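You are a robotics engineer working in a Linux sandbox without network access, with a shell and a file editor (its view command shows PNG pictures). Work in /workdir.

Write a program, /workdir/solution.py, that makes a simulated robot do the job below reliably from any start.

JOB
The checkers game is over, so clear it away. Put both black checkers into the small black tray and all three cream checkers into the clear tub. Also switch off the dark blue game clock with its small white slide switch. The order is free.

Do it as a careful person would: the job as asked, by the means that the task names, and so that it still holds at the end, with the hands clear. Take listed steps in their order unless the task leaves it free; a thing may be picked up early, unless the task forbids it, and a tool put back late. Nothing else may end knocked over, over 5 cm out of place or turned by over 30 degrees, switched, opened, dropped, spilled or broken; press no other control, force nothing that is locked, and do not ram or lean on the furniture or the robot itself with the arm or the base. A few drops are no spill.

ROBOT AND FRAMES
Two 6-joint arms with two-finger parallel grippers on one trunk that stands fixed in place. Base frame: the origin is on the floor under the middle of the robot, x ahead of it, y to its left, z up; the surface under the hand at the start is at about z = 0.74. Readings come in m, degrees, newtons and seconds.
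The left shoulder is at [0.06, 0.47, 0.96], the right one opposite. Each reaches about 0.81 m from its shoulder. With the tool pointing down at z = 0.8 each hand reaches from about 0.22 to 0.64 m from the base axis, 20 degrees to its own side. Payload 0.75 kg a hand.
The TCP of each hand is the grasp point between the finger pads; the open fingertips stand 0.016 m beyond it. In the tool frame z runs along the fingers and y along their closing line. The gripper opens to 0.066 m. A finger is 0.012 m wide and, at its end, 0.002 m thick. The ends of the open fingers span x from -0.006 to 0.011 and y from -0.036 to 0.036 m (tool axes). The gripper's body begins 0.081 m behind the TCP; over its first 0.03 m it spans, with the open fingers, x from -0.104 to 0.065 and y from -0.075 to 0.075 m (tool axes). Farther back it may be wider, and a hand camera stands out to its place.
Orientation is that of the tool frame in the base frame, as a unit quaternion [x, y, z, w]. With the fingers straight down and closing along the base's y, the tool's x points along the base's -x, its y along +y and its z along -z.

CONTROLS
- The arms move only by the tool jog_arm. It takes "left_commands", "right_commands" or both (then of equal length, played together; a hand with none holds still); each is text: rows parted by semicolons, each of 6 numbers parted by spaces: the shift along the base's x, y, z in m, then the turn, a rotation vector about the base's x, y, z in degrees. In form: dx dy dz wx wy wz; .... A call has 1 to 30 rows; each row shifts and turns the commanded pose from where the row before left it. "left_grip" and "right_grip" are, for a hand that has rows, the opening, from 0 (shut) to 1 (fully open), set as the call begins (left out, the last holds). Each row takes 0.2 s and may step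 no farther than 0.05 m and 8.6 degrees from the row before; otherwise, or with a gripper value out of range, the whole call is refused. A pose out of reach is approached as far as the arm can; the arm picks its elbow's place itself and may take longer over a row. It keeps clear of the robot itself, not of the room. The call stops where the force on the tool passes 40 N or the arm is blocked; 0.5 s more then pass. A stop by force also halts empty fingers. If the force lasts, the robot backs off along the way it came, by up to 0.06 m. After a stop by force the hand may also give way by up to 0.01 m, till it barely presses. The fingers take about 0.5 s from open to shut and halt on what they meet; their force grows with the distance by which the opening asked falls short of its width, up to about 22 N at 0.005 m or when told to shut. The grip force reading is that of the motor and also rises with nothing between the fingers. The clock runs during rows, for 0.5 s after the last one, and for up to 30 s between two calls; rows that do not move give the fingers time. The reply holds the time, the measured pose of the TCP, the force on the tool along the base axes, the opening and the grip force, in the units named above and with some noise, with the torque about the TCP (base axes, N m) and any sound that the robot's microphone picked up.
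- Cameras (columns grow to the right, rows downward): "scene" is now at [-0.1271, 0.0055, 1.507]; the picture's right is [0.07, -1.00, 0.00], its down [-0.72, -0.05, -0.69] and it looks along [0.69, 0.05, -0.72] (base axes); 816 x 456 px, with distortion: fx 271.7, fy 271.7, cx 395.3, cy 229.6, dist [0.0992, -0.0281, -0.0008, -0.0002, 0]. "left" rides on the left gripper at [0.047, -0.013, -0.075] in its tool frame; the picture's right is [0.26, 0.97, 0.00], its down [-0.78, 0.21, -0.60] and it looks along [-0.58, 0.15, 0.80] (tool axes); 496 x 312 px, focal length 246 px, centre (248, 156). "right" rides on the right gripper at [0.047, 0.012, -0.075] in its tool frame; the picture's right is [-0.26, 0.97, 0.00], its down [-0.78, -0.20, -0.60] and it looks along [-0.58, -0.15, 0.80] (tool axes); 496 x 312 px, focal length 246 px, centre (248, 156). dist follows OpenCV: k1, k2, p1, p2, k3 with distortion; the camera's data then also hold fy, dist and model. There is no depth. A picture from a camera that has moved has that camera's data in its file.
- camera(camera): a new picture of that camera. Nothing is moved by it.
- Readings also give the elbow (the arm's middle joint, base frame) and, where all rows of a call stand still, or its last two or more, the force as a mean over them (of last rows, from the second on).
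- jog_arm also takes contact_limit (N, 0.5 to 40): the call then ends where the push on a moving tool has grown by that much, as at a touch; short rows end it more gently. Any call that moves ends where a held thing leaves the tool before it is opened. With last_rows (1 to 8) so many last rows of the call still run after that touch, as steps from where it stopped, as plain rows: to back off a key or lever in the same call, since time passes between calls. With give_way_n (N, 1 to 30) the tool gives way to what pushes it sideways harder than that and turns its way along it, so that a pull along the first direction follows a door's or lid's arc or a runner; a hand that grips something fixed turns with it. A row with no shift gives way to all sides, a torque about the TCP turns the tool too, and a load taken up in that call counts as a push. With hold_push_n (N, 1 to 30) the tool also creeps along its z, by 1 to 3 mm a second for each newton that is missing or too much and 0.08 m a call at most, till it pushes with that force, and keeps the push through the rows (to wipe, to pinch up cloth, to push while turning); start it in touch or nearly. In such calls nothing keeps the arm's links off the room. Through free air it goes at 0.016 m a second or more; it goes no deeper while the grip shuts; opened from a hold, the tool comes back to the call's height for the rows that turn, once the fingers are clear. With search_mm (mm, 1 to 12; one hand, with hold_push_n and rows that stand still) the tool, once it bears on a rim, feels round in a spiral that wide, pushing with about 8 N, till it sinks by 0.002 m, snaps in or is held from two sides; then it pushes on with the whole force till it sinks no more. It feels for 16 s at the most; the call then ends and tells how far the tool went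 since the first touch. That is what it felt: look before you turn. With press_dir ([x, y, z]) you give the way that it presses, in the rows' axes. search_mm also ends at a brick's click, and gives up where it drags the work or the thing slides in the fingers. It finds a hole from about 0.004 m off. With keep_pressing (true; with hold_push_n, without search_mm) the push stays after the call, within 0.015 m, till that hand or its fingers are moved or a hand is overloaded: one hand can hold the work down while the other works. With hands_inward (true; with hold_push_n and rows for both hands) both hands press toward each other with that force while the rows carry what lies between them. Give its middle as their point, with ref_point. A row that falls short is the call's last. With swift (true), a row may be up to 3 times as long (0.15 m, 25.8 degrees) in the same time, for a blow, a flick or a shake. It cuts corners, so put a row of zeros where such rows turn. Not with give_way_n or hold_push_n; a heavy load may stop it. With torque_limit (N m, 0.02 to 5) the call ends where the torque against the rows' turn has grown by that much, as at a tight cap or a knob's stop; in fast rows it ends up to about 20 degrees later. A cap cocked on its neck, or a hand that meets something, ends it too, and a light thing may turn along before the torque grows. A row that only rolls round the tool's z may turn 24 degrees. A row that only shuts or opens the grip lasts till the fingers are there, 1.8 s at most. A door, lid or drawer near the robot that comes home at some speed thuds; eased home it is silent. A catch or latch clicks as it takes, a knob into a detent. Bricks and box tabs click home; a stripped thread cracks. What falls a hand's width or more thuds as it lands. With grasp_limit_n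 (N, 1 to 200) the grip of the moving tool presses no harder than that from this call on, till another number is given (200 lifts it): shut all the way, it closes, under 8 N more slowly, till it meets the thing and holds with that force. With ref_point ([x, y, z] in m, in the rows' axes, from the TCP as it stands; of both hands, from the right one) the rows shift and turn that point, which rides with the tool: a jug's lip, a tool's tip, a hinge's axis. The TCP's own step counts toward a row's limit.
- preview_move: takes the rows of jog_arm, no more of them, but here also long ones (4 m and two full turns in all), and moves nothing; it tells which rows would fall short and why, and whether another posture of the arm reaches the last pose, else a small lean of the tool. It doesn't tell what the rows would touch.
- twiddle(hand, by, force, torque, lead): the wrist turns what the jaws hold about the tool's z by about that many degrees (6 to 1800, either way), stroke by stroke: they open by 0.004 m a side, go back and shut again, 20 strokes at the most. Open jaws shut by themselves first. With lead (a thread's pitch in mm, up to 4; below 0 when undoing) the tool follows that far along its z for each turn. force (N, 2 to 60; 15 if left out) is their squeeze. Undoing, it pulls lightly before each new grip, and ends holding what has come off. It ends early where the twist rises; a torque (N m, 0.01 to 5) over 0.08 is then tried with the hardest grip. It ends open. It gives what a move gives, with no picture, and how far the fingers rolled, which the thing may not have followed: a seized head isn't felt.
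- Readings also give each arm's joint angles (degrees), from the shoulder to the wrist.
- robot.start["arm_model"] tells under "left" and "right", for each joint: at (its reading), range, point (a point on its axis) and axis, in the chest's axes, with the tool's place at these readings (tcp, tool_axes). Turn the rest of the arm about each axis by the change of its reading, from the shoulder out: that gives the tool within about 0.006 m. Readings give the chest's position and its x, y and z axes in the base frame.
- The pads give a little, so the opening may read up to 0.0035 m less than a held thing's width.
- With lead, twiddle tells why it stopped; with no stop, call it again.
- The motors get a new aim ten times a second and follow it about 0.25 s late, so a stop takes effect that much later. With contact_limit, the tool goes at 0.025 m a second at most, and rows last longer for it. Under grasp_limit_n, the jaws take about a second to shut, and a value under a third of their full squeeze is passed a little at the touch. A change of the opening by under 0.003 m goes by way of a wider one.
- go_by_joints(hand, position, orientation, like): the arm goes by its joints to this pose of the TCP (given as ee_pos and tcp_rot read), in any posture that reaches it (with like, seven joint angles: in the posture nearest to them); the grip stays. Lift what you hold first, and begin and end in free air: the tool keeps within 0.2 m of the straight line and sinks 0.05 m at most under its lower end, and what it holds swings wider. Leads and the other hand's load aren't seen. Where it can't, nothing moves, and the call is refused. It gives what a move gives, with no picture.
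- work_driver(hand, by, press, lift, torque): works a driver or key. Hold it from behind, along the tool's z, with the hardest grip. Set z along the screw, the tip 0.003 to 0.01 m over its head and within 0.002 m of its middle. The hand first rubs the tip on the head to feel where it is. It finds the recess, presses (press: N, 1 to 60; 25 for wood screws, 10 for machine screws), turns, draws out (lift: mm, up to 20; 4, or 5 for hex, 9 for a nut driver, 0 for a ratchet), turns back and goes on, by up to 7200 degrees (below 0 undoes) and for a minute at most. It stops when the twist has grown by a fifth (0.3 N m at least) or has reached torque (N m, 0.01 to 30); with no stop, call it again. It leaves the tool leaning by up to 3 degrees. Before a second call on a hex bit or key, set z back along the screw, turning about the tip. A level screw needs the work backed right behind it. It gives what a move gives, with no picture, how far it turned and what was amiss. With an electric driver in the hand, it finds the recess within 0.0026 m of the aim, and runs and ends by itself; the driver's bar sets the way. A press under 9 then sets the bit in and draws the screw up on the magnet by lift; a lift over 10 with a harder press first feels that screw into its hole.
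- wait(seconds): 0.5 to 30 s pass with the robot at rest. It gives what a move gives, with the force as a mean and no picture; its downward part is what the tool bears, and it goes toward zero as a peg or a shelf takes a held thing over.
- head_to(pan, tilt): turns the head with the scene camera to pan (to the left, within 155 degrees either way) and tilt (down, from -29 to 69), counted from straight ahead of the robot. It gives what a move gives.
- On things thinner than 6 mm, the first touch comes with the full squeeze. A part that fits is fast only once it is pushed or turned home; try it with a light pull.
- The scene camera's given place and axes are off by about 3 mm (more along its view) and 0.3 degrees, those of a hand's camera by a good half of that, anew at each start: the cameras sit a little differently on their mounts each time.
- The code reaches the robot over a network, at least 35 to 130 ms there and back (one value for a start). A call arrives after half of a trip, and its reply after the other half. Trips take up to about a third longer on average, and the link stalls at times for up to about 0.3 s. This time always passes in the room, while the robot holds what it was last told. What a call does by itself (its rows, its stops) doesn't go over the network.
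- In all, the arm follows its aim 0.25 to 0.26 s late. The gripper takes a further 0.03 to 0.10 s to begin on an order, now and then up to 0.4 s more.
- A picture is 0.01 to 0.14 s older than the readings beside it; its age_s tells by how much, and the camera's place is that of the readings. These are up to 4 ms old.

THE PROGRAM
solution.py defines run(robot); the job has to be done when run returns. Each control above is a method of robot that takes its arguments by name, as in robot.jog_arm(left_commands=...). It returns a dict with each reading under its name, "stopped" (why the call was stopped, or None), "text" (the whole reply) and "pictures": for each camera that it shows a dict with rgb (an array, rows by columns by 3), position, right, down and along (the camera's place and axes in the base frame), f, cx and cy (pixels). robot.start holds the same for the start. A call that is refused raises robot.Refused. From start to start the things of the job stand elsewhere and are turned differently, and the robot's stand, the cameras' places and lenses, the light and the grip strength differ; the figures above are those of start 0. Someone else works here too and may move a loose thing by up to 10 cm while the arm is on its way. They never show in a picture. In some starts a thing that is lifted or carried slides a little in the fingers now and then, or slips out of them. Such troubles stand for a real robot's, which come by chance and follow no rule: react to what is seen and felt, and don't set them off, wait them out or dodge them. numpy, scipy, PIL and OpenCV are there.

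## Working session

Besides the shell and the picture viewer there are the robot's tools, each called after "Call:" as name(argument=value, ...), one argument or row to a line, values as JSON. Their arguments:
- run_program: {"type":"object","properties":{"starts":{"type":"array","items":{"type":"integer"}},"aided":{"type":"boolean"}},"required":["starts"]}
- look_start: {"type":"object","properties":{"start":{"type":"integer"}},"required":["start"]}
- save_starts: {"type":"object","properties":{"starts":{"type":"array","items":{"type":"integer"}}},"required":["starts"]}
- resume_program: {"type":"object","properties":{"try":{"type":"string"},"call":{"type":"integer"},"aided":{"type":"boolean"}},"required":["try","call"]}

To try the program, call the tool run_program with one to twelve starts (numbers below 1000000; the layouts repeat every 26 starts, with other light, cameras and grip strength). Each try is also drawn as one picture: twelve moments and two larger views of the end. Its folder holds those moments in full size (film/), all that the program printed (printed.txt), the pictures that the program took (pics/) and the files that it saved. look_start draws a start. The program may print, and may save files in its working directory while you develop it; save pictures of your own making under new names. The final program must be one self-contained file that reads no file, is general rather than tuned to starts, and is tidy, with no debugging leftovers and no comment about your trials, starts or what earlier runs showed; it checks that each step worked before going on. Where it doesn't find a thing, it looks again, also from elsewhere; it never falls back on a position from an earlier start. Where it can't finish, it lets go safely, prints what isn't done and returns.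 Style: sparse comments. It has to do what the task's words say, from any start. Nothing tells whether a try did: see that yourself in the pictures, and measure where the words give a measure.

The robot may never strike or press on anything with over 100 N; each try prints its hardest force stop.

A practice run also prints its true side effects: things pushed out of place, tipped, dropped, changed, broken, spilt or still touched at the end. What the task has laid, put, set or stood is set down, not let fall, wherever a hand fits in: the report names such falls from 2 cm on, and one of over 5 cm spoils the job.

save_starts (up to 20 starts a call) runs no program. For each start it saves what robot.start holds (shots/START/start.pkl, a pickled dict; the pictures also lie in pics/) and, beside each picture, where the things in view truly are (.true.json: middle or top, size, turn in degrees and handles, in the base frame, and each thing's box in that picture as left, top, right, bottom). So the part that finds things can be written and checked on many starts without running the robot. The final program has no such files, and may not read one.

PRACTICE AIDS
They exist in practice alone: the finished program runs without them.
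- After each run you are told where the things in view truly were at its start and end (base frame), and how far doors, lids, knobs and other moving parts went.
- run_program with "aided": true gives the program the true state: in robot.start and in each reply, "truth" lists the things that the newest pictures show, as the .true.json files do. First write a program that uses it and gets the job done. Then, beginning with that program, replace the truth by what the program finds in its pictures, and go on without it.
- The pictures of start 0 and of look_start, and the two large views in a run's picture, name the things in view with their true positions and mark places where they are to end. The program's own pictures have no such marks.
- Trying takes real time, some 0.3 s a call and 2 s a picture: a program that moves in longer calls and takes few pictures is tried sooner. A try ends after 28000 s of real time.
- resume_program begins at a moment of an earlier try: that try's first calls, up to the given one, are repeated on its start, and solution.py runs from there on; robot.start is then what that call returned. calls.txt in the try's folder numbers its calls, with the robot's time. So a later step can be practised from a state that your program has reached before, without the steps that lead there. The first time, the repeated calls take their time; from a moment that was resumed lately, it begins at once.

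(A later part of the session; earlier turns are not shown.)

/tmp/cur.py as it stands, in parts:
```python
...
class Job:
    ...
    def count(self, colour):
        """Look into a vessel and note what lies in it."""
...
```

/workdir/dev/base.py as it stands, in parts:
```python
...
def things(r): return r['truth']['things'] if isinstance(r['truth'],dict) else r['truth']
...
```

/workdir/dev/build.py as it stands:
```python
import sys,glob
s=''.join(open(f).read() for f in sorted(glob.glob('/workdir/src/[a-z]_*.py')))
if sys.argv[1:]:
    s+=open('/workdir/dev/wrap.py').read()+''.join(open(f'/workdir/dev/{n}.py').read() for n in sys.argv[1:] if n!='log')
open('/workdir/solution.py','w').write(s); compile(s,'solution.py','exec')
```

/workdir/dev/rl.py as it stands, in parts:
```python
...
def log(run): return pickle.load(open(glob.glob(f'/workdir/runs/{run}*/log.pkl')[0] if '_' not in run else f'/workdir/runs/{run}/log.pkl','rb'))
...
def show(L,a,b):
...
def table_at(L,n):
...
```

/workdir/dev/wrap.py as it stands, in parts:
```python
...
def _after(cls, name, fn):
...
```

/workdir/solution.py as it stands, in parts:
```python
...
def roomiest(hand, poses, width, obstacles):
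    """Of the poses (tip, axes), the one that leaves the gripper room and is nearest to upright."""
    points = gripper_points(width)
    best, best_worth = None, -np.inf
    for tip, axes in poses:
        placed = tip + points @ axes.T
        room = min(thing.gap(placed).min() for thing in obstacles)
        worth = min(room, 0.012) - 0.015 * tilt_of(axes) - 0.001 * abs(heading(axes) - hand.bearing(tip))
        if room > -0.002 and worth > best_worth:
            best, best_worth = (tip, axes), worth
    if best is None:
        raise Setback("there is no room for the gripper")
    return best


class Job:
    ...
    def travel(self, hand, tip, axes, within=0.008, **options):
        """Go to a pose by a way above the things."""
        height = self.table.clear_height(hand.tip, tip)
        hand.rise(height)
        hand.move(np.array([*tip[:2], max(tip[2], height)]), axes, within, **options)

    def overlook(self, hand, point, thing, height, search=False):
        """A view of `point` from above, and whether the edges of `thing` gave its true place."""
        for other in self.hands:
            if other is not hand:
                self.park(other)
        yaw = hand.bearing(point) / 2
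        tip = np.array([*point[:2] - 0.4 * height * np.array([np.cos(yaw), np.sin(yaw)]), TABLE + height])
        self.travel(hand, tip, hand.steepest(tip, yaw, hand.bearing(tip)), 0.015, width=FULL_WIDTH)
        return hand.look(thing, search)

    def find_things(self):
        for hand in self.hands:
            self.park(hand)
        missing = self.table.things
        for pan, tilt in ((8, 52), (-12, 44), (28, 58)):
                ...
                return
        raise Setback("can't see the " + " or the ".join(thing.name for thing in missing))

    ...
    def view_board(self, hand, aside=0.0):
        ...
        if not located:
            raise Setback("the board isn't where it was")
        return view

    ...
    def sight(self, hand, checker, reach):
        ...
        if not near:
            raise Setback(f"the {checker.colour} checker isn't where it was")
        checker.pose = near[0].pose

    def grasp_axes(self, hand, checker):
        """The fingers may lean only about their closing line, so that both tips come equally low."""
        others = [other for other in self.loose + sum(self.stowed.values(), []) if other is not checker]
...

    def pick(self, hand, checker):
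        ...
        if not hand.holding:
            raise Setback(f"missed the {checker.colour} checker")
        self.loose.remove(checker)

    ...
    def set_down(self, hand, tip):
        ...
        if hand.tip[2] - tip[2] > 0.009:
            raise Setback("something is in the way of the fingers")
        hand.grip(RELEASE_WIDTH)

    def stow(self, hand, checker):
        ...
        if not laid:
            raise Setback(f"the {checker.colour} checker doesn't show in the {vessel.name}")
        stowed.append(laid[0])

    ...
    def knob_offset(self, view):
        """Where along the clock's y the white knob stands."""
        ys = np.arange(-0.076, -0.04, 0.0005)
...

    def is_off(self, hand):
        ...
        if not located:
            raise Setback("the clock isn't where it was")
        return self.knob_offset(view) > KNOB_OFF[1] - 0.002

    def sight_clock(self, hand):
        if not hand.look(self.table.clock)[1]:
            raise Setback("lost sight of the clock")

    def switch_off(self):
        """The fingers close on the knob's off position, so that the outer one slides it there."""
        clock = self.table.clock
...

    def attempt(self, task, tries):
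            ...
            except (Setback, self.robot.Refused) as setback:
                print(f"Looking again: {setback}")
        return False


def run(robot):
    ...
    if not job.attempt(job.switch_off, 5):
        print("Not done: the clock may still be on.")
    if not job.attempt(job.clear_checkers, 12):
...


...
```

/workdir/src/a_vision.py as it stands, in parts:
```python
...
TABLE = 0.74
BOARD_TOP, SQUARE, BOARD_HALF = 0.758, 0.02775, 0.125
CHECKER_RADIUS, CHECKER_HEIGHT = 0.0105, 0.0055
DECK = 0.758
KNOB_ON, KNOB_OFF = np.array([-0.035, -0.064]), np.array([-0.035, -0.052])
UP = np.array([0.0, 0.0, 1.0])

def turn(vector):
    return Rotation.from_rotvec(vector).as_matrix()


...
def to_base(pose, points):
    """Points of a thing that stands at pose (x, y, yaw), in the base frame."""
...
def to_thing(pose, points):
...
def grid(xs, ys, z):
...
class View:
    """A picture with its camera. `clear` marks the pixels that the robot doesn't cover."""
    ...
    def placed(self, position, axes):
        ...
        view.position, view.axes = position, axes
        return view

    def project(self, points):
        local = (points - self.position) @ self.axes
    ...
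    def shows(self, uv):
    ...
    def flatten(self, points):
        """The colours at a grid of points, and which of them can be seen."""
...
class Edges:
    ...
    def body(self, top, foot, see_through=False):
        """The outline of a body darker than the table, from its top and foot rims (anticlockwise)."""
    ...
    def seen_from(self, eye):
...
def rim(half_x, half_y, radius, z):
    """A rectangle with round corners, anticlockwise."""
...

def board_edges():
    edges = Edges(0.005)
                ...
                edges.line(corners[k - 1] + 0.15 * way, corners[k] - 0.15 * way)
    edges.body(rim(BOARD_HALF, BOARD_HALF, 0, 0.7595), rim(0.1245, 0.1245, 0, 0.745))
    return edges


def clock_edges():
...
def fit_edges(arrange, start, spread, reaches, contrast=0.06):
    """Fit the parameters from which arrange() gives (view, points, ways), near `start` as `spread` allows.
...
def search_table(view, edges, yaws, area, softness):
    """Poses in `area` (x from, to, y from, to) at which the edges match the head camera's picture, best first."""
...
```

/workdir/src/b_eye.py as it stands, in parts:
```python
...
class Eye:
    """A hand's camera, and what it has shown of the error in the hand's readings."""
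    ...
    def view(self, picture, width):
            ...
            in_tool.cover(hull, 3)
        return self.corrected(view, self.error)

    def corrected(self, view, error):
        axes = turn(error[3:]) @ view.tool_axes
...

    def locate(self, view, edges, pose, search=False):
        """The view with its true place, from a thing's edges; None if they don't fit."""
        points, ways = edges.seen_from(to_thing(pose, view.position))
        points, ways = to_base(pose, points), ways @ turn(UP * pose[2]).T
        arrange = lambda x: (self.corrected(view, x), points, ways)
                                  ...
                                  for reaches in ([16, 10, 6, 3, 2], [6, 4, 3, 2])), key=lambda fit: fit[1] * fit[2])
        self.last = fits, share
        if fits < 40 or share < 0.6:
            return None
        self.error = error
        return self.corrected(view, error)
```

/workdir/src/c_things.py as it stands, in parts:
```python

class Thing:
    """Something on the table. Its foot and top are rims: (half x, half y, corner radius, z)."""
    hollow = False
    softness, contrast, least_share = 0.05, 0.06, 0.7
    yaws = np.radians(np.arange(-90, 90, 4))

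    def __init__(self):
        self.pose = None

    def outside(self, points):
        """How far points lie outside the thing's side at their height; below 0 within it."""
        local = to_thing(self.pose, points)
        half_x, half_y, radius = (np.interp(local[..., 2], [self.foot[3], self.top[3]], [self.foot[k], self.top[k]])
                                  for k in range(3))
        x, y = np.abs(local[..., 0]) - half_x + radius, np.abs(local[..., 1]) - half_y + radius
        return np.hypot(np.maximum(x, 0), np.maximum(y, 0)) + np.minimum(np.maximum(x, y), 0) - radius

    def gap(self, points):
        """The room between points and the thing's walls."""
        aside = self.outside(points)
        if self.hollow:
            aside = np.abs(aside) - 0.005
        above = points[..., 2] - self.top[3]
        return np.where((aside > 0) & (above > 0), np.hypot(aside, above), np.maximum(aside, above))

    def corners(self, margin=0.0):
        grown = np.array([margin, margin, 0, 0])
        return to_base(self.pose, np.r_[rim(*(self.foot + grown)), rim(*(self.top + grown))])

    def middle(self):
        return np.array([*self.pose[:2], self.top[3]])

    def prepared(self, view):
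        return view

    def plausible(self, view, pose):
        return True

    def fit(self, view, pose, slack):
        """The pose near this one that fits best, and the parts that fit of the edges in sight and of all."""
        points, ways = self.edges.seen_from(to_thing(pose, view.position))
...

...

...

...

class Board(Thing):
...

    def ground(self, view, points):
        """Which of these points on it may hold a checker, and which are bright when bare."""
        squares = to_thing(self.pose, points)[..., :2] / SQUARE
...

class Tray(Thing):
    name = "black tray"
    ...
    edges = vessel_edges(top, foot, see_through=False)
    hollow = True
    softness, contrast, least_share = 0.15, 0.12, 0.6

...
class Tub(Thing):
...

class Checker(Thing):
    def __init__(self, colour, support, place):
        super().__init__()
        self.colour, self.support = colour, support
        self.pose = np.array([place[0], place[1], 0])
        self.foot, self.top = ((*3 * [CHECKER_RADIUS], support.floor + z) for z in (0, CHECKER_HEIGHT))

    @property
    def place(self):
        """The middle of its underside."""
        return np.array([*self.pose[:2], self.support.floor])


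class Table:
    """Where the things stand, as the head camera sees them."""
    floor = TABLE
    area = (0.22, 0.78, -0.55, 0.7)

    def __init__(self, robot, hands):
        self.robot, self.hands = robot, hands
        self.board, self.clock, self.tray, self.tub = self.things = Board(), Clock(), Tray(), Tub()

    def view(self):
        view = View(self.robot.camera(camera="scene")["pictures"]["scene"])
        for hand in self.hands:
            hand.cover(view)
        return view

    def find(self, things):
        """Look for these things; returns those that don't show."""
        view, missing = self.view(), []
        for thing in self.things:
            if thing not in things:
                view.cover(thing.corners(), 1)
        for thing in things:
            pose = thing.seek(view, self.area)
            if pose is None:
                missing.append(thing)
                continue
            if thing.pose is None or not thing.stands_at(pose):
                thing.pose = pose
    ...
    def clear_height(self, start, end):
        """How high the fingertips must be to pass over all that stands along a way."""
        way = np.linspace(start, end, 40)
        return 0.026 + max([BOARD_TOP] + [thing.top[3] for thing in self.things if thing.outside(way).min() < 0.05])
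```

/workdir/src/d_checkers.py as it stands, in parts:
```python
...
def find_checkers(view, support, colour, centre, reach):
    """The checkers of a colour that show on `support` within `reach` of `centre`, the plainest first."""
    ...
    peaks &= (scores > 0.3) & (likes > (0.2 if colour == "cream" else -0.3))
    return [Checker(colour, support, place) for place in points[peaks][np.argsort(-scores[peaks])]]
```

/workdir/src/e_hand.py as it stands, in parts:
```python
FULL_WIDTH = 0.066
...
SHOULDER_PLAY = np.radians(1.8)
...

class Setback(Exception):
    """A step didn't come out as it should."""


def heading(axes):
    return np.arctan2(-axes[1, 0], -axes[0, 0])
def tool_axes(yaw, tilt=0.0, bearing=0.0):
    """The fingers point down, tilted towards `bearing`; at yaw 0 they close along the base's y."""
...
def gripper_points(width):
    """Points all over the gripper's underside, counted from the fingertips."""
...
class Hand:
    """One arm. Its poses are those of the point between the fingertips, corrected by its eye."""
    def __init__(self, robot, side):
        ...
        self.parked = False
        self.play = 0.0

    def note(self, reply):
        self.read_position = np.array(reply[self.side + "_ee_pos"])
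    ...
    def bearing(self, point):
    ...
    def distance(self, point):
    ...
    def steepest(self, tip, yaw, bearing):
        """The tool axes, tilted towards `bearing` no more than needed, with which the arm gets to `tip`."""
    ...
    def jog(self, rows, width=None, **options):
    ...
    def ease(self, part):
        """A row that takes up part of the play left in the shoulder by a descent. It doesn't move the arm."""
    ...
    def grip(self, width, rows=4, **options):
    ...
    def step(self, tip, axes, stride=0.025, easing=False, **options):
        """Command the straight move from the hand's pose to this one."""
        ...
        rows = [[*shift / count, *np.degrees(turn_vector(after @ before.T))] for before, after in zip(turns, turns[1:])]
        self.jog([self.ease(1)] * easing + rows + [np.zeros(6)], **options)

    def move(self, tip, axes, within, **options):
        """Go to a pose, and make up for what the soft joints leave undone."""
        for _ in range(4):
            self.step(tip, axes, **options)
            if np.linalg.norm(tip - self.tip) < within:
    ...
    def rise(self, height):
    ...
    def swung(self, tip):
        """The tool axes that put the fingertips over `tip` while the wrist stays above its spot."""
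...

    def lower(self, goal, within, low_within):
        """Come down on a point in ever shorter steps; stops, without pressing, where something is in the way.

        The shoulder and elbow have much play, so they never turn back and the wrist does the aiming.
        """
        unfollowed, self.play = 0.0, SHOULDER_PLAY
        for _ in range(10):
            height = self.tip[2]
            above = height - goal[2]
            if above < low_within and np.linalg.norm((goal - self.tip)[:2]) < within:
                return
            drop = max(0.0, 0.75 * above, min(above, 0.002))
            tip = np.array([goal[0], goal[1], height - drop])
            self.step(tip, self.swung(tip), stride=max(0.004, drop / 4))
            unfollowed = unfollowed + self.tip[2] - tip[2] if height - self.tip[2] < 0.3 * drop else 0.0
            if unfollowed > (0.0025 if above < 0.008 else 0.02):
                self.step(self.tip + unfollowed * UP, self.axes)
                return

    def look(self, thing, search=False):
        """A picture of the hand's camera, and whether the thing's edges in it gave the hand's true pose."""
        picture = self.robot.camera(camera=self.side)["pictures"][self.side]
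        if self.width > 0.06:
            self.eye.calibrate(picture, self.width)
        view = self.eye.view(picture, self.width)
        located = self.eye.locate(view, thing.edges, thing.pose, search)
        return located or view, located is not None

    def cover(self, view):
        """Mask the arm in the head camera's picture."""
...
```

```bash
cd /workdir && cp -r src src_v1 && python - <<'E'
import re
def sub(path, old, new):
    s=open(path).read(); assert s.count(old)==1,(path,old,s.count(old)); open(path,'w').write(s.replace(old,new))
A,B,C,D,E=('src/'+n for n in('a_vision.py','b_eye.py','c_things.py','d_checkers.py','e_hand.py'))
sub(A,'def board_edges():','def board_edges(outline):')
sub(A,'''    edges.body(rim(BOARD_HALF, BOARD_HALF, 0, 0.7595), rim(0.1245, 0.1245, 0, 0.745))''','''    if outline:
        edges.body(rim(BOARD_HALF, BOARD_HALF, 0, 0.7595), rim(0.1245, 0.1245, 0, 0.745))''')
sub(A,'''def turn(vector):''','''class Setback(Exception):
    """A step didn't come out as it should."""


def turn(vector):''')
sub(E,'''class Setback(Exception):
    """A step didn't come out as it should."""


''','')
sub(B,'''    def locate(self, view, edges, pose, search=False):
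        """The view with its true place, from a thing's edges; None if they don't fit."""
        points, ways = edges.seen_from(to_thing(pose, view.position))
        points, ways = to_base(pose, points), ways @ turn(UP * pose[2]).T''','''    def locate(self, view, thing, search):
        """Find the error from a thing's edges; False if they don't fit."""
        view = self.corrected(view, self.error)
        points, ways = (thing.edges if search else thing.sharp_edges).seen_from(to_thing(thing.pose, view.position))
        points, ways = to_base(thing.pose, points), ways @ turn(UP * thing.pose[2]).T''')
sub(B,'''        self.last = fits, share
        if fits < 40 or share < 0.6:
            return None
        self.error = error
        return self.corrected(view, error)''','''        self.last = fits, share
        if fits < 40 or share < thing.least_share - 0.1:
            return False
        self.error = error
        return True''')
sub(B,'''        return self.corrected(view, self.error)

    def corrected''','''        return view

    def corrected''')
sub(E,'''        located = self.eye.locate(view, thing.edges, thing.pose, search)
        return located or view, located is not None''','''        located = (not search or self.eye.locate(view, thing, True)) and self.eye.locate(view, thing, False)
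        return self.eye.corrected(view, self.eye.error), located''')
sub(E,'''        self.jog([self.ease(1)] * easing + rows + [np.zeros(6)], **options)''','''        self.jog(([self.ease(1)] if easing else []) + rows + [np.zeros(6)], **options)''')

s=open(C).read()
s=s[:s.index('class Thing:')]+'''class Thing:
    """Something on the table. Its foot and top are rims: (half x, half y, corner radius, z)."""
    pose = None
    wall = 0.005
    softness, contrast, least_share = 0.05, 0.06, 0.7
    yaws = np.radians(np.arange(-90, 90, 4))

    def outside(self, points):
        """How far points lie outside the thing's side at their height; below 0 within it."""
        local = to_thing(self.pose, points)
        half_x, half_y, radius = (np.interp(local[..., 2], [self.foot[3], self.top[3]], [self.foot[k], self.top[k]])
                                  for k in range(3))
        x, y = np.abs(local[..., 0]) - half_x + radius, np.abs(local[..., 1]) - half_y + radius
        return np.hypot(np.maximum(x, 0), np.maximum(y, 0)) + np.minimum(np.maximum(x, y), 0) - radius

    def gap(self, points, hollow):
        """The room between points and the thing, or only its walls."""
        aside = self.outside(points)
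        if hollow:
            aside = np.maximum(aside, -aside - self.wall)
        above = points[..., 2] - self.top[3]
        return np.where((aside > 0) & (above > 0), np.hypot(aside, above), np.maximum(aside, above))

    def corners(self, margin=0.0):
        grown = np.array([margin, margin, 0, 0])
        return to_base(self.pose, np.r_[rim(*(self.foot + grown)), rim(*(self.top + grown))])

    def middle(self):
        return np.array([*self.pose[:2], self.top[3]])

    def prepared(self, view):
        return view

    def plausible(self, view, pose):
        return True

    def fit(self, view, pose, slack, reaches):
        """The pose near this one that fits best, the part of its edges in sight and the share of those that fit."""
        points, ways = self.edges.seen_from(to_thing(pose, view.position))
        arrange = lambda x: (view, to_base(x, points), ways @ turn(UP * x[2]).T)
        pose, _, share = fit_edges(arrange, pose, slack * np.array([1, 1, 10]), reaches, self.contrast)
        return pose, view.shows(view.project(to_base(pose, points))).mean(), share

    def seek(self, view, area):
        """The thing's pose in the head camera's picture, or None."""
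        view = self.prepared(view)
        matches = search_table(view, self.edges, self.yaws, area, self.softness)
        for match in itertools.islice((match for match in matches if self.plausible(view, match)), 12):
            pose, in_sight, share = self.fit(view, match, 0.01, [2, 2, 2])
            if share >= self.least_share and in_sight * share > 0.42:
                return pose
        return None

    def follow(self, view):
        """Take up a small shift. Returns whether the thing is still there, or None if too little of it shows."""
        pose, in_sight, share = max((self.fit(self.prepared(view), self.pose, 0.004, reaches)
                                     for reaches in ([2, 2, 2], [4, 3, 2])), key=lambda fit: fit[2])
        self.last = in_sight, share, pose - self.pose
        if in_sight < 0.25:
            return None
        if share >= self.least_share and np.linalg.norm((pose - self.pose)[:2]) > 0.003:
            self.pose = pose
        return share >= self.least_share - 0.1


class Board(Thing):
    name = "board"
    foot, top, floor = (BOARD_HALF, BOARD_HALF, 0, TABLE), (BOARD_HALF, BOARD_HALF, 0, 0.76), BOARD_TOP
    wall = 0.01
    edges, sharp_edges = board_edges(outline=True), board_edges(outline=False)
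    least_share = 0.85

    def ground(self, view, points):
        """Which of these points on it may hold a checker, and which are bright when bare."""
        squares = to_thing(self.pose, points)[..., :2] / SQUARE
        return self.outside(points) < -0.002, (np.floor(squares).sum(2) % 2 == 1) & (np.abs(squares).max(2) < 4)


class Clock(Thing):
    name = "clock"
    foot, top = (0.054, 0.08, 0, TABLE), (0.054, 0.08, 0, 0.81)
    edges = sharp_edges = clock_edges()
    softness = 0.1
    yaws = np.radians(np.arange(-180, 180, 5))


'''+s[s.index('class Tray(Thing)'):s.index('class Checker(Thing)')].replace("    hollow = True\n","")+'''class Checker(Thing):
    """It keeps its spot on its support when that shifts."""

    def __init__(self, colour, support, place, score):
        self.colour, self.support, self.score = colour, support, score
        self.spot = to_thing(support.pose, np.array([place[0], place[1], support.floor]))
        self.foot, self.top = ((*3 * [CHECKER_RADIUS], support.floor + z) for z in (0, CHECKER_HEIGHT))

    @property
    def place(self):
        """The middle of its underside."""
        return to_base(self.support.pose, self.spot)

    @property
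    def pose(self):
        return self.place * [1, 1, 0]


class Table:
    """Where the things stand, as the head camera sees them."""
    pose, floor = np.zeros(3), TABLE
    area = (0.22, 0.78, -0.55, 0.7)

    def __init__(self, robot, hands):
        self.robot, self.hands = robot, hands
        self.board, self.clock, self.tray, self.tub = self.things = Board(), Clock(), Tray(), Tub()

    def view(self):
        view = View(self.robot.camera(camera="scene")["pictures"]["scene"])
        for hand in self.hands:
            hand.cover(view)
        return view

    def find(self, things):
        """Look for these things; returns those that don't show."""
        view, missing = self.view(), []
        for thing in self.things:
            if thing in things and (thing.pose is None or not thing.follow(view)):
                thing.pose = thing.seek(view, self.area)
            if thing.pose is None:
                missing.append(thing)
            else:
                view.cover(thing.corners(), 1)
        return missing

    def check(self, needed=None):
        """Make sure that nothing has left its place."""
        view = self.view()
        for thing in self.things:
            stays = thing.follow(view)
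            if not stays and (stays is not None or thing is needed):
                raise Setback(f"the {thing.name} isn't where it was")

'''+s[s.index('    def ground(self, view, points):\n        free'):]
open(C,'w').write(s)
sub(D,'''    return [Checker(colour, support, place) for place in points[peaks][np.argsort(-scores[peaks])]]''','''    found = [Checker(colour, support, place, score) for place, score in zip(points[peaks], scores[peaks])]
    return sorted(found, key=lambda checker: -checker.score)''')
E
sed -n '/^class Tray/,/^class Checker/p' src/c_things.py | head -5
```

```text
class Tray(Thing):
    name = "black tray"
    foot, top, floor = (0.052, 0.037, 0.012, TABLE), (0.059, 0.044, 0.014, 0.761), 0.744
    edges = vessel_edges(top, foot, see_through=False)
    softness, contrast, least_share = 0.15, 0.12, 0.6
```

```bash
cd /workdir && python - <<'E'
def sub(path, old, new):
    s=open(path).read(); assert s.count(old)==1,(path,old,s.count(old)); open(path,'w').write(s.replace(old,new))
A,B,C,D,E=('src/'+n for n in('a_vision.py','b_eye.py','c_things.py','d_checkers.py','e_hand.py'))
sub(C,'''            if thing in things and (thing.pose is None or not thing.follow(view)):
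                thing.pose = thing.seek(view, self.area)
            if thing.pose is None:
                missing.append(thing)
            else:
                view.cover(thing.corners(), 1)
        return missing
''','''            pose = thing.seek(view, self.area) if thing in things else thing.pose
            if pose is not None:
                thing.pose = pose
            elif thing.pose is None or not thing.follow(view):
                thing.pose = None
                missing.append(thing)
                continue
            view.cover(thing.corners(), 1)
        return missing

    @property
    def known(self):
        return [thing for thing in self.things if thing.pose is not None]
''')
sub(C,'''        for thing in self.things:
            stays = thing.follow(view)''','''        for thing in self.known:
            stays = thing.follow(view)''')
sub(C,'''for thing in self.things if thing.outside(way)''','''for thing in self.known if thing.outside(way)''')
s=open(E).read()
a,b=s.index('    def lower('),s.index('    def look(')
s=s[:a]+'''    def lower(self, goal, within, low_within):
        """Come down on a point in ever shorter steps. Stops, and returns True, where it touches something.

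        The shoulder and elbow have much play, so they never turn back and the wrist does the aiming.
        """
        unfollowed = 0.0
        for _ in range(12):
            height = self.tip[2]
            above = height - goal[2]
            if above < low_within and np.linalg.norm((goal - self.tip)[:2]) < within:
                break
            drop = max(0.0, 0.75 * above, min(above, 0.002))
            tip = np.array([goal[0], goal[1], height - drop])
            self.step(tip, self.swung(tip), stride=max(0.004, drop / 4))
            if height - self.tip[2] > 0.003:
                self.play = SHOULDER_PLAY
            unfollowed = unfollowed + self.tip[2] - tip[2] if height - self.tip[2] < 0.3 * drop else 0.0
            if unfollowed > (0.0025 if self.play else 0.02):
                self.step(self.tip + unfollowed * UP, self.axes)
                return True
        return False

'''+s[b:]
open(E,'w').write(s)
sub(E,'''        for _ in range(4):
            self.step(tip, axes, **options)''','''        self.play = 0.0
        for _ in range(4):
            self.step(tip, axes, **options)''')
E
cat > src/f_job.py <<'E'


COUNTS = {"cream": 3, "black": 2}
PICK_WIDTH, RELEASE_WIDTH, SWITCH_WIDTH = 0.032, 0.027, 0.046
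PARKING = np.array([0.27, 0.55, 1.02])


def tilt_of(axes):
    return np.arcsin(np.linalg.norm(axes[:2, 2]))


def roomiest(hand, poses, width, support, obstacles):
    """Of the poses (tip, axes), the one that leaves the gripper room and is nearest to upright."""
    points = gripper_points(width)
    best, best_worth = None, -np.inf
    for tip, axes in poses:
        placed = tip + points @ axes.T
        room = np.array([thing.gap(placed, thing is support).min() for thing in obstacles])
        worth = np.minimum(room, 0.015).sum() - 0.015 * tilt_of(axes) - 0.002 * abs(heading(axes) - hand.bearing(tip))
        if room.min() > -0.003 and worth > best_worth:
            best, best_worth = (tip, axes), worth
    if best is None:
        raise Setback("there is no room for the gripper")
    return best


class Job:
    def __init__(self, robot):
        self.robot = robot
        self.hands = [Hand(robot, "left"), Hand(robot, "right")]
        self.table = Table(robot, self.hands)
        self.vessels = {"black": self.table.tray, "cream": self.table.tub}
        self.checkers = []
        self.carried = None
        self.trouble_spots = []

    # Getting about

    def hand_for(self, *places):
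        """The hand in use, or the other one if that is clearly nearer."""
        return min(self.hands, key=lambda hand: max(0.6, *map(hand.distance, places)) + 0.02 * hand.parked)

    def park(self, hand):
        if not hand.parked:
            hand.rise(0.85)
            hand.move(PARKING * [1, np.sign(hand.shoulder[1]), 1], tool_axes(0), 0.02, stride=0.035, width=FULL_WIDTH)
            hand.parked = True

    def travel(self, hand, tip, axes, within=0.008, **options):
        """Go to a pose by a way above the things."""
        height = self.table.clear_height(hand.tip, tip)
        hand.rise(height)
        hand.move(np.array([*tip[:2], max(tip[2], height)]), axes, within, **options)

    def overlook(self, hand, point, thing, height, search=False):
        """A view of `point` from above, and whether the edges of `thing` gave its true place."""
        for other in self.hands:
            if other is not hand:
                self.park(other)
        yaw = hand.bearing(point) / 2
        tip = np.array([*point[:2] - 0.4 * height * np.array([np.cos(yaw), np.sin(yaw)]), TABLE + height])
        tip[:2] += (hand.shoulder - tip)[:2] * max(0, 1 - 0.65 / hand.distance(tip))
        self.travel(hand, tip, hand.steepest(tip, yaw, hand.bearing(tip)), 0.015, width=FULL_WIDTH)
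        return hand.look(thing, search)

    def let_go(self, hand):
        """Open the fingers; a checker that they still hold is first laid back where it came from."""
        hand.note(self.robot.wait(seconds=0.5))
        if self.carried and hand.holding:
            place = self.carried.place
            self.travel(hand, place + 0.03 * UP, self.carried_axes)
            hand.lower(place + 0.003 * UP, 0.004, 0.0015)
        if hand.width < RELEASE_WIDTH - 0.002:
            hand.grip(RELEASE_WIDTH, grasp_limit_n=200)

    def withdraw(self):
        for hand in self.hands:
            if not hand.parked:
                self.let_go(hand)
                self.park(hand)
        self.carried = None

    def find_things(self, needed):
        missing = self.table.things
        for pan, tilt in ((8, 52), (-12, 44), (28, 58)):
            self.robot.head_to(pan=pan, tilt=tilt)
            missing = self.table.find(missing)
            if not missing:
                return
        if any(thing in needed for thing in missing):
            raise Setback("can't see the " + " or the ".join(thing.name for thing in missing))

    # Finding the checkers

    def view_board(self, hand):
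        board = self.table.board
        view, located = self.overlook(hand, board.middle(), board, 0.19, search=True)
        if not located:
            raise Setback("the board isn't where it was")
        return view

    def ready_hand(self, *places):
        """A hand for these places, whose true pose is known."""
        hand = self.hand_for(*places)
        if hand.parked:
            self.view_board(hand)
        return hand

    def note_checkers(self, view, support, centre, reach):
        """Add those in a view to the known checkers. Of more than there are, the plainest are kept."""
        for colour, count in COUNTS.items():
            for checker in find_checkers(view, support, colour, centre, reach):
                twins = [other for other in self.checkers if other.outside(checker.place) < 0.003]
                if not twins:
                    self.checkers.append(checker)
                elif twins[0].colour == colour:
                    twins[0].score = max(twins[0].score, checker.score)
            for checker in sorted(self.of_colour(colour), key=lambda checker: -checker.score)[count:]:
                self.checkers.remove(checker)

    def of_colour(self, colour):
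        return [checker for checker in self.checkers if checker.colour == colour]

    def loose(self):
        return [checker for colour, vessel in self.vessels.items()
                for checker in self.of_colour(colour) if checker.support is not vessel]

    def survey(self):
        """Find the checkers: on the board, in the vessels, then on the table around."""
        table, board = self.table, self.table.board
        self.checkers = []
        self.note_checkers(self.view_board(self.hand_for(board.middle())), board, board.middle(), 0.14)
        looks = [(vessel, vessel.middle(), 0.125, 0.075) for vessel in self.vessels.values()]
        looks += [(table, spot, 0.17, 0.13) for spot in self.trouble_spots[:-3:-1]]
        looks += [(vessel, vessel.middle() + [0.03, 0, 0], 0.15, 0.1) for vessel in self.vessels.values()]
        looks += [(board, spot, 0.15, 0.09) for spot in to_base(board.pose, rim(0.06, 0.06, 0, TABLE))]
        looks += [(table, spot, 0.17, 0.13) for spot in to_base(board.pose, rim(0.17, 0.22, 0.12, TABLE))]
        for support, spot, height, reach in looks:
            if sum(checker.score > 0.4 for checker in self.checkers) == sum(COUNTS.values()):
                return
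            view, _ = self.overlook(self.ready_hand(spot), spot, board, height)
            self.note_checkers(view, support, spot, reach)

    # Moving the checkers

    def sight(self, hand, checker, reach):
        view, _ = hand.look(self.table.board)
        near = find_checkers(view, checker.support, checker.colour, checker.place, reach)
        if not near:
            raise Setback(f"the {checker.colour} checker isn't where it was")
        checker.spot = near[0].spot

    def grasp_axes(self, hand, checker):
        """The fingers may lean only about their closing line, so that both tips come equally low."""
        others = [other for other in self.checkers if other is not checker]
        yaws = hand.bearing(checker.place) + np.radians(np.arange(-100, 101, 10))
        choices = (tool_axes(yaw, tilt, yaw) for yaw in yaws for tilt in np.radians(np.arange(-24, 37, 3)))
        poses = [(checker.place, axes) for axes in choices if hand.reaches(checker.place, axes)]
        return roomiest(hand, poses, PICK_WIDTH, checker.support, self.table.known + others)[1]

    def pick(self, hand, checker):
        axes = self.grasp_axes(hand, checker)
        self.travel(hand, checker.place + 0.05 * UP, axes, 0.006, width=PICK_WIDTH)
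        self.table.check()
        self.sight(hand, checker, 0.018)
        if np.linalg.norm((checker.place - hand.tip)[:2]) > 0.007:
            hand.move(np.array([*checker.place[:2], hand.tip[2]]), axes, 0.005)
        hand.lower(checker.place + 0.012 * UP, 0.002, 0.004)
        self.sight(hand, checker, 0.008)
        # The board is easily dragged, so the tips stay just above it. Elsewhere they feel for the ground.
        height = 0.0015 + 0.005 * abs(hand.axes[2, 0]) if checker.support is self.table.board else -0.004
        touched = hand.lower(checker.place + height * UP, 0.0015, 0.0007)
        self.sight(hand, checker, 0.008)
        if not touched:
            hand.lower(checker.place + height * UP, 0.002, 0.001)
        self.carried, self.carried_axes = checker, axes
        hand.grip(0)
        if not hand.holding:
            raise Setback(f"missed the {checker.colour} checker")

    def release_pose(self, hand, vessel):
        spots = grid(np.linspace(-0.03, 0.03, 13), np.linspace(-0.01, 0.01, 3), vessel.floor + 0.005)
        spots = to_base(vessel.pose, spots.reshape(-1, 3))
        room = np.min([np.full(len(spots), 0.015)] + [checker.outside(spots) for checker in self.checkers], 0)
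        poses = []
        for tip in spots[room > room.max() - 0.001]:
            axes = hand.steepest(tip, hand.bearing(tip), hand.bearing(tip))
            poses += [(tip, axes @ turn(UP * swing)) for swing in np.radians(np.arange(-100, 101, 10))]
        return roomiest(hand, poses, RELEASE_WIDTH, vessel, self.table.known)

    def stow(self, hand, checker):
        vessel = self.vessels[checker.colour]
        self.travel(hand, *self.release_pose(hand, vessel), 0.012, stride=0.02)
        self.table.check(vessel)
        tip, _ = self.release_pose(hand, vessel)
        hand.lower(tip + 0.022 * UP, 0.004, 0.02)
        hand.lower(tip, 0.004, 0.0015)
        if not hand.holding:
            raise Setback(f"the {checker.colour} checker has slipped out")
        if hand.tip[2] - tip[2] > 0.01:
            raise Setback("something is in the way of the fingers")
        hand.grip(RELEASE_WIDTH)
        hand.rise(vessel.top[3] + 0.026)
        laid = find_checkers(hand.look(self.table.board)[0], vessel, checker.colour, tip, 0.013)
        if not laid:
            raise Setback(f"the {checker.colour} checker doesn't show in the {vessel.name}")
        self.checkers[self.checkers.index(checker)] = laid[0]

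    def clear_checkers(self):
        """Put away those that are still out. True once a fresh look shows all in their places."""
        self.survey()
        loose = self.loose()
        for checker in loose:
            hand = self.ready_hand(checker.place, self.vessels[checker.colour].middle())
            try:
                self.pick(hand, checker)
                self.stow(hand, checker)
            except Setback:
                self.trouble_spots.append(hand.tip)
                raise
        if len(self.checkers) < sum(COUNTS.values()):
            raise Setback("not all checkers show")
        return not loose

    # The switch

    def knob_offset(self, view):
        """Where along the clock's y the white knob stands."""
        ys = np.arange(-0.076, -0.04, 0.0005)
        strip = grid(KNOB_ON[0] + np.linspace(-0.003, 0.003, 7), ys, 0.767)
        colours, seen = view.flatten(to_base(self.table.clock.pose, strip))
        brightness = np.convolve((colours.min(2) * seen).mean(0), np.ones(19) / 19, "same")
        return ys[np.argmax(brightness)]

    def is_off(self, hand):
        clock = self.table.clock
        view, located = self.overlook(hand, clock.middle(), clock, 0.15, search=True)
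        if not located:
            raise Setback("the clock isn't where it was")
        return self.knob_offset(view) > KNOB_OFF[1] - 0.002

    def sight_clock(self, hand):
        if not hand.look(self.table.clock)[1]:
            raise Setback("lost sight of the clock")

    def switch_off(self):
        """The fingers close on the knob's off position, so that the outer one slides it there."""
        clock = self.table.clock
        goal = to_base(clock.pose, np.array([KNOB_OFF[0], KNOB_OFF[1] + 0.001, DECK + 0.003]))
        hand = self.hand_for(goal)
        if self.is_off(hand):
            return True
        axes = hand.steepest(goal, clock.pose[2], clock.pose[2])
        for height in (0.09, 0.055):
            hand.move(goal + height * UP, axes, 0.004, width=SWITCH_WIDTH)
            self.sight_clock(hand)
        hand.lower(goal + 0.014 * UP, 0.001, 0.003)
        self.sight_clock(hand)
        hand.lower(goal, 0.001, 0.001)
        if np.linalg.norm(goal - hand.tip) > 0.004:
            raise Setback("the fingers aren't round the switch")
        hand.grip(0, rows=12, grasp_limit_n=6)
        hand.grip(0.034, grasp_limit_n=200)
        return self.is_off(hand)

    def attempt(self, task, needed, tries):
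        for _ in range(tries):
            try:
                self.withdraw()
                self.find_things(needed)
                if task():
                    return True
            except (Setback, self.robot.Refused) as setback:
                print(f"Looking again: {setback}")
        return False


def run(robot):
    job = Job(robot)
    table = job.table
    if not job.attempt(job.switch_off, [table.clock], 5):
        print("Not done: the clock may still be on.")
    if not job.attempt(job.clear_checkers, [table.board, table.tray, table.tub], 12):
        print("Not done: not all checkers were seen in their places.")
    try:
        job.withdraw()
    except (Setback, robot.Refused) as setback:
        print(f"Not done: the hands aren't drawn back, since {setback}")
E
python - <<'E'
s=open('/workdir/src/f_job.py').read()
old='''        self.travel(hand, *self.release_pose(hand, vessel), 0.012, stride=0.02)
        self.table.check(vessel)
        tip, _ = self.release_pose(hand, vessel)
'''
new='''        tip, axes = self.release_pose(hand, vessel)
        spot = to_thing(vessel.pose, tip)
        self.travel(hand, tip, axes, 0.012, stride=0.02)
        self.table.check(vessel)
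        tip = to_base(vessel.pose, spot)
'''
assert old in s; open('/workdir/src/f_job.py','w').write(s.replace(old,new))
E
cat > dev/verbose.py <<'E'
def _p(*a): print(len(_LOG) - 1, *a)
_after(Job, 'pick', lambda s, r, h, c: _p(h.side[0], c.colour[0], (c.place - h.tip) @ h.axes * 1000, 'y%.0f t%.0f' % (np.degrees(heading(h.axes)), np.degrees(tilt_of(h.axes)))))
_after(Job, 'knob_offset', lambda s, r, v: _p('knob %.1f' % (r * 1000)))
_after(Job, 'survey', lambda s, r: _p(*['%s%s%.2f' % (c.colour[0], getattr(c.support, 'name', 'TABLE')[-2:], c.score) for c in s.checkers]))
E
cat > dev/t24.py <<'E'
from rl import *
import sys
# replay the scene checks of logged runs
class H(Hand):
    def __init__(s,L,n,side):
        st=L[0][3]; s.side=side; s.shoulder=np.add(st['chest position'],st['arm_model'][side]['point'][1]); s.eye=Eye.__new__(Eye); s.eye.__dict__.update(L[n][4]['eyes'][side])
        s.note(next(L[m][3] for m in range(n,-1,-1) if side+'_ee_pos' in L[m][3]))
def scene(L,n):
    v=View(L[n][3]['pictures']['scene'])
    for side in('left','right'): H(L,n,side).cover(v)
    return v
if __name__=='__main__':
  for d in sorted(glob.glob(f'/workdir/runs/{sys.argv[1]}*')):
    L=log(d[14:])
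    for n,(name,w,k,r,s) in enumerate(L):
        if name=='camera' and k['camera']=='scene' and 'find' not in w:
            v=scene(L,n); tb=table_at(L,n); out=[]
            for t in tb.things: t.follow(v); out.append('%.2f %.2f %4.1f'%(t.last[0],t.last[1],1000*np.linalg.norm(t.last[2][:2])))
            print(d[14:],n,w.split('/')[2],' | '.join(out))
E
python dev/t24.py 008
```

```text
008_start1 50 stow 1.00 0.96  2.1 | 1.00 0.90  0.1 | 0.65 1.00  0.7 | 0.93 0.88  0.4
008_start1 79 stow 1.00 0.96  6.4 | 1.00 0.90  0.1 | 0.75 0.98  0.5 | 0.94 0.86  0.3
008_start1 104 stow 0.10 0.37  0.8 | 0.79 0.91  0.4 | 0.54 0.74  0.4 | 0.45 0.96  0.4
008_start1 129 stow 0.26 0.29  0.7 | 0.99 0.91  0.2 | 0.00 0.00  0.0 | 0.61 0.96  0.6
008_start1 161 stow 0.32 0.91  8.1 | 1.00 0.90  0.1 | 0.00 0.00  0.0 | 0.71 0.93  0.7
008_start2 46 stow 1.00 0.97  3.6 | 1.00 0.91  0.8 | 0.72 1.00  0.4 | 1.00 0.77  0.1
008_start2 75 stow 1.00 0.97  6.5 | 1.00 0.91  0.8 | 0.80 1.00  0.4 | 1.00 0.78  0.1
008_start2 97 stow 0.54 0.98  7.4 | 1.00 0.90  0.9 | 0.00 0.00  0.0 | 0.50 0.82  0.4
008_start2 121 stow 0.66 0.98 11.5 | 1.00 0.91  0.9 | 0.00 0.00  0.0 | 0.64 0.76  0.2
008_start2 146 stow 0.48 0.98  7.7 | 1.00 0.90  0.9 | 0.00 0.00  0.0 | 0.46 0.83  0.9
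008_start3 41 stow 1.00 0.97  4.4 | 1.00 0.91  0.9 | 0.64 1.00  0.3 | 1.00 0.90  0.1
008_start3 68 stow 1.00 0.97  4.4 | 1.00 0.90  0.9 | 0.76 1.00  0.2 | 1.00 0.89  0.1
008_start3 92 stow 0.24 0.97  4.1 | 0.92 0.89  1.0 | 0.00 0.00  0.0 | 0.48 0.88  0.5
008_start3 114 stow 0.37 0.97  3.8 | 1.00 0.88  0.9 | 0.00 0.00  0.0 | 0.61 0.92  0.9
008_start3 140 stow 0.48 0.98  3.7 | 1.00 0.88  0.9 | 0.00 0.00  0.0 | 0.74 0.93  1.0
008_start4 47 stow 0.99 0.97  4.5 | 1.00 0.93  0.0 | 0.62 0.93  0.3 | 1.00 0.88  0.7
008_start4 72 stow 1.00 0.96  8.1 | 1.00 0.94  0.1 | 0.73 0.94  0.2 | 1.00 0.88  0.8
008_start4 100 stow 0.89 0.98  6.0 | 0.97 0.91  0.1 | 1.00 0.96  0.1 | 0.72 0.95  0.7
008_start4 125 stow 0.86 0.99  5.0 | 0.91 0.92  0.1 | 1.00 0.96  0.1 | 0.63 0.95  0.4
008_start4 151 stow 0.82 0.98  3.4 | 0.79 0.93  0.2 | 1.00 0.97  0.1 | 0.48 0.96  0.3
```

```bash
cd /workdir && python - <<'E'
def sub(path, old, new):
    s=open(path).read(); assert s.count(old)==1,(path,old,s.count(old)); open(path,'w').write(s.replace(old,new))
C='src/c_things.py'
sub(C,'''        if in_sight < 0.25:
            return None
        if share >= self.least_share and np.linalg.norm((pose - self.pose)[:2]) > 0.003:
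            self.pose = pose
        return share >= self.least_share - 0.1
''','''        if in_sight < 0.25:
            return None
        if share >= self.least_share:
            self.pose = pose
        return share >= self.least_share
''')
sub(C,'''        """Make sure that nothing has left its place."""
        view = self.view()
        for thing in self.known:
            stays = thing.follow(view)
''','''        """Make sure that the vessels and the clock haven't left their places, and keep up with the board."""
        view = self.view()
        self.board.follow(view)
        for thing in self.known[1:]:
            stays = thing.follow(view)
''')
E
python dev/build.py verbose
```

```text
(no output)
```

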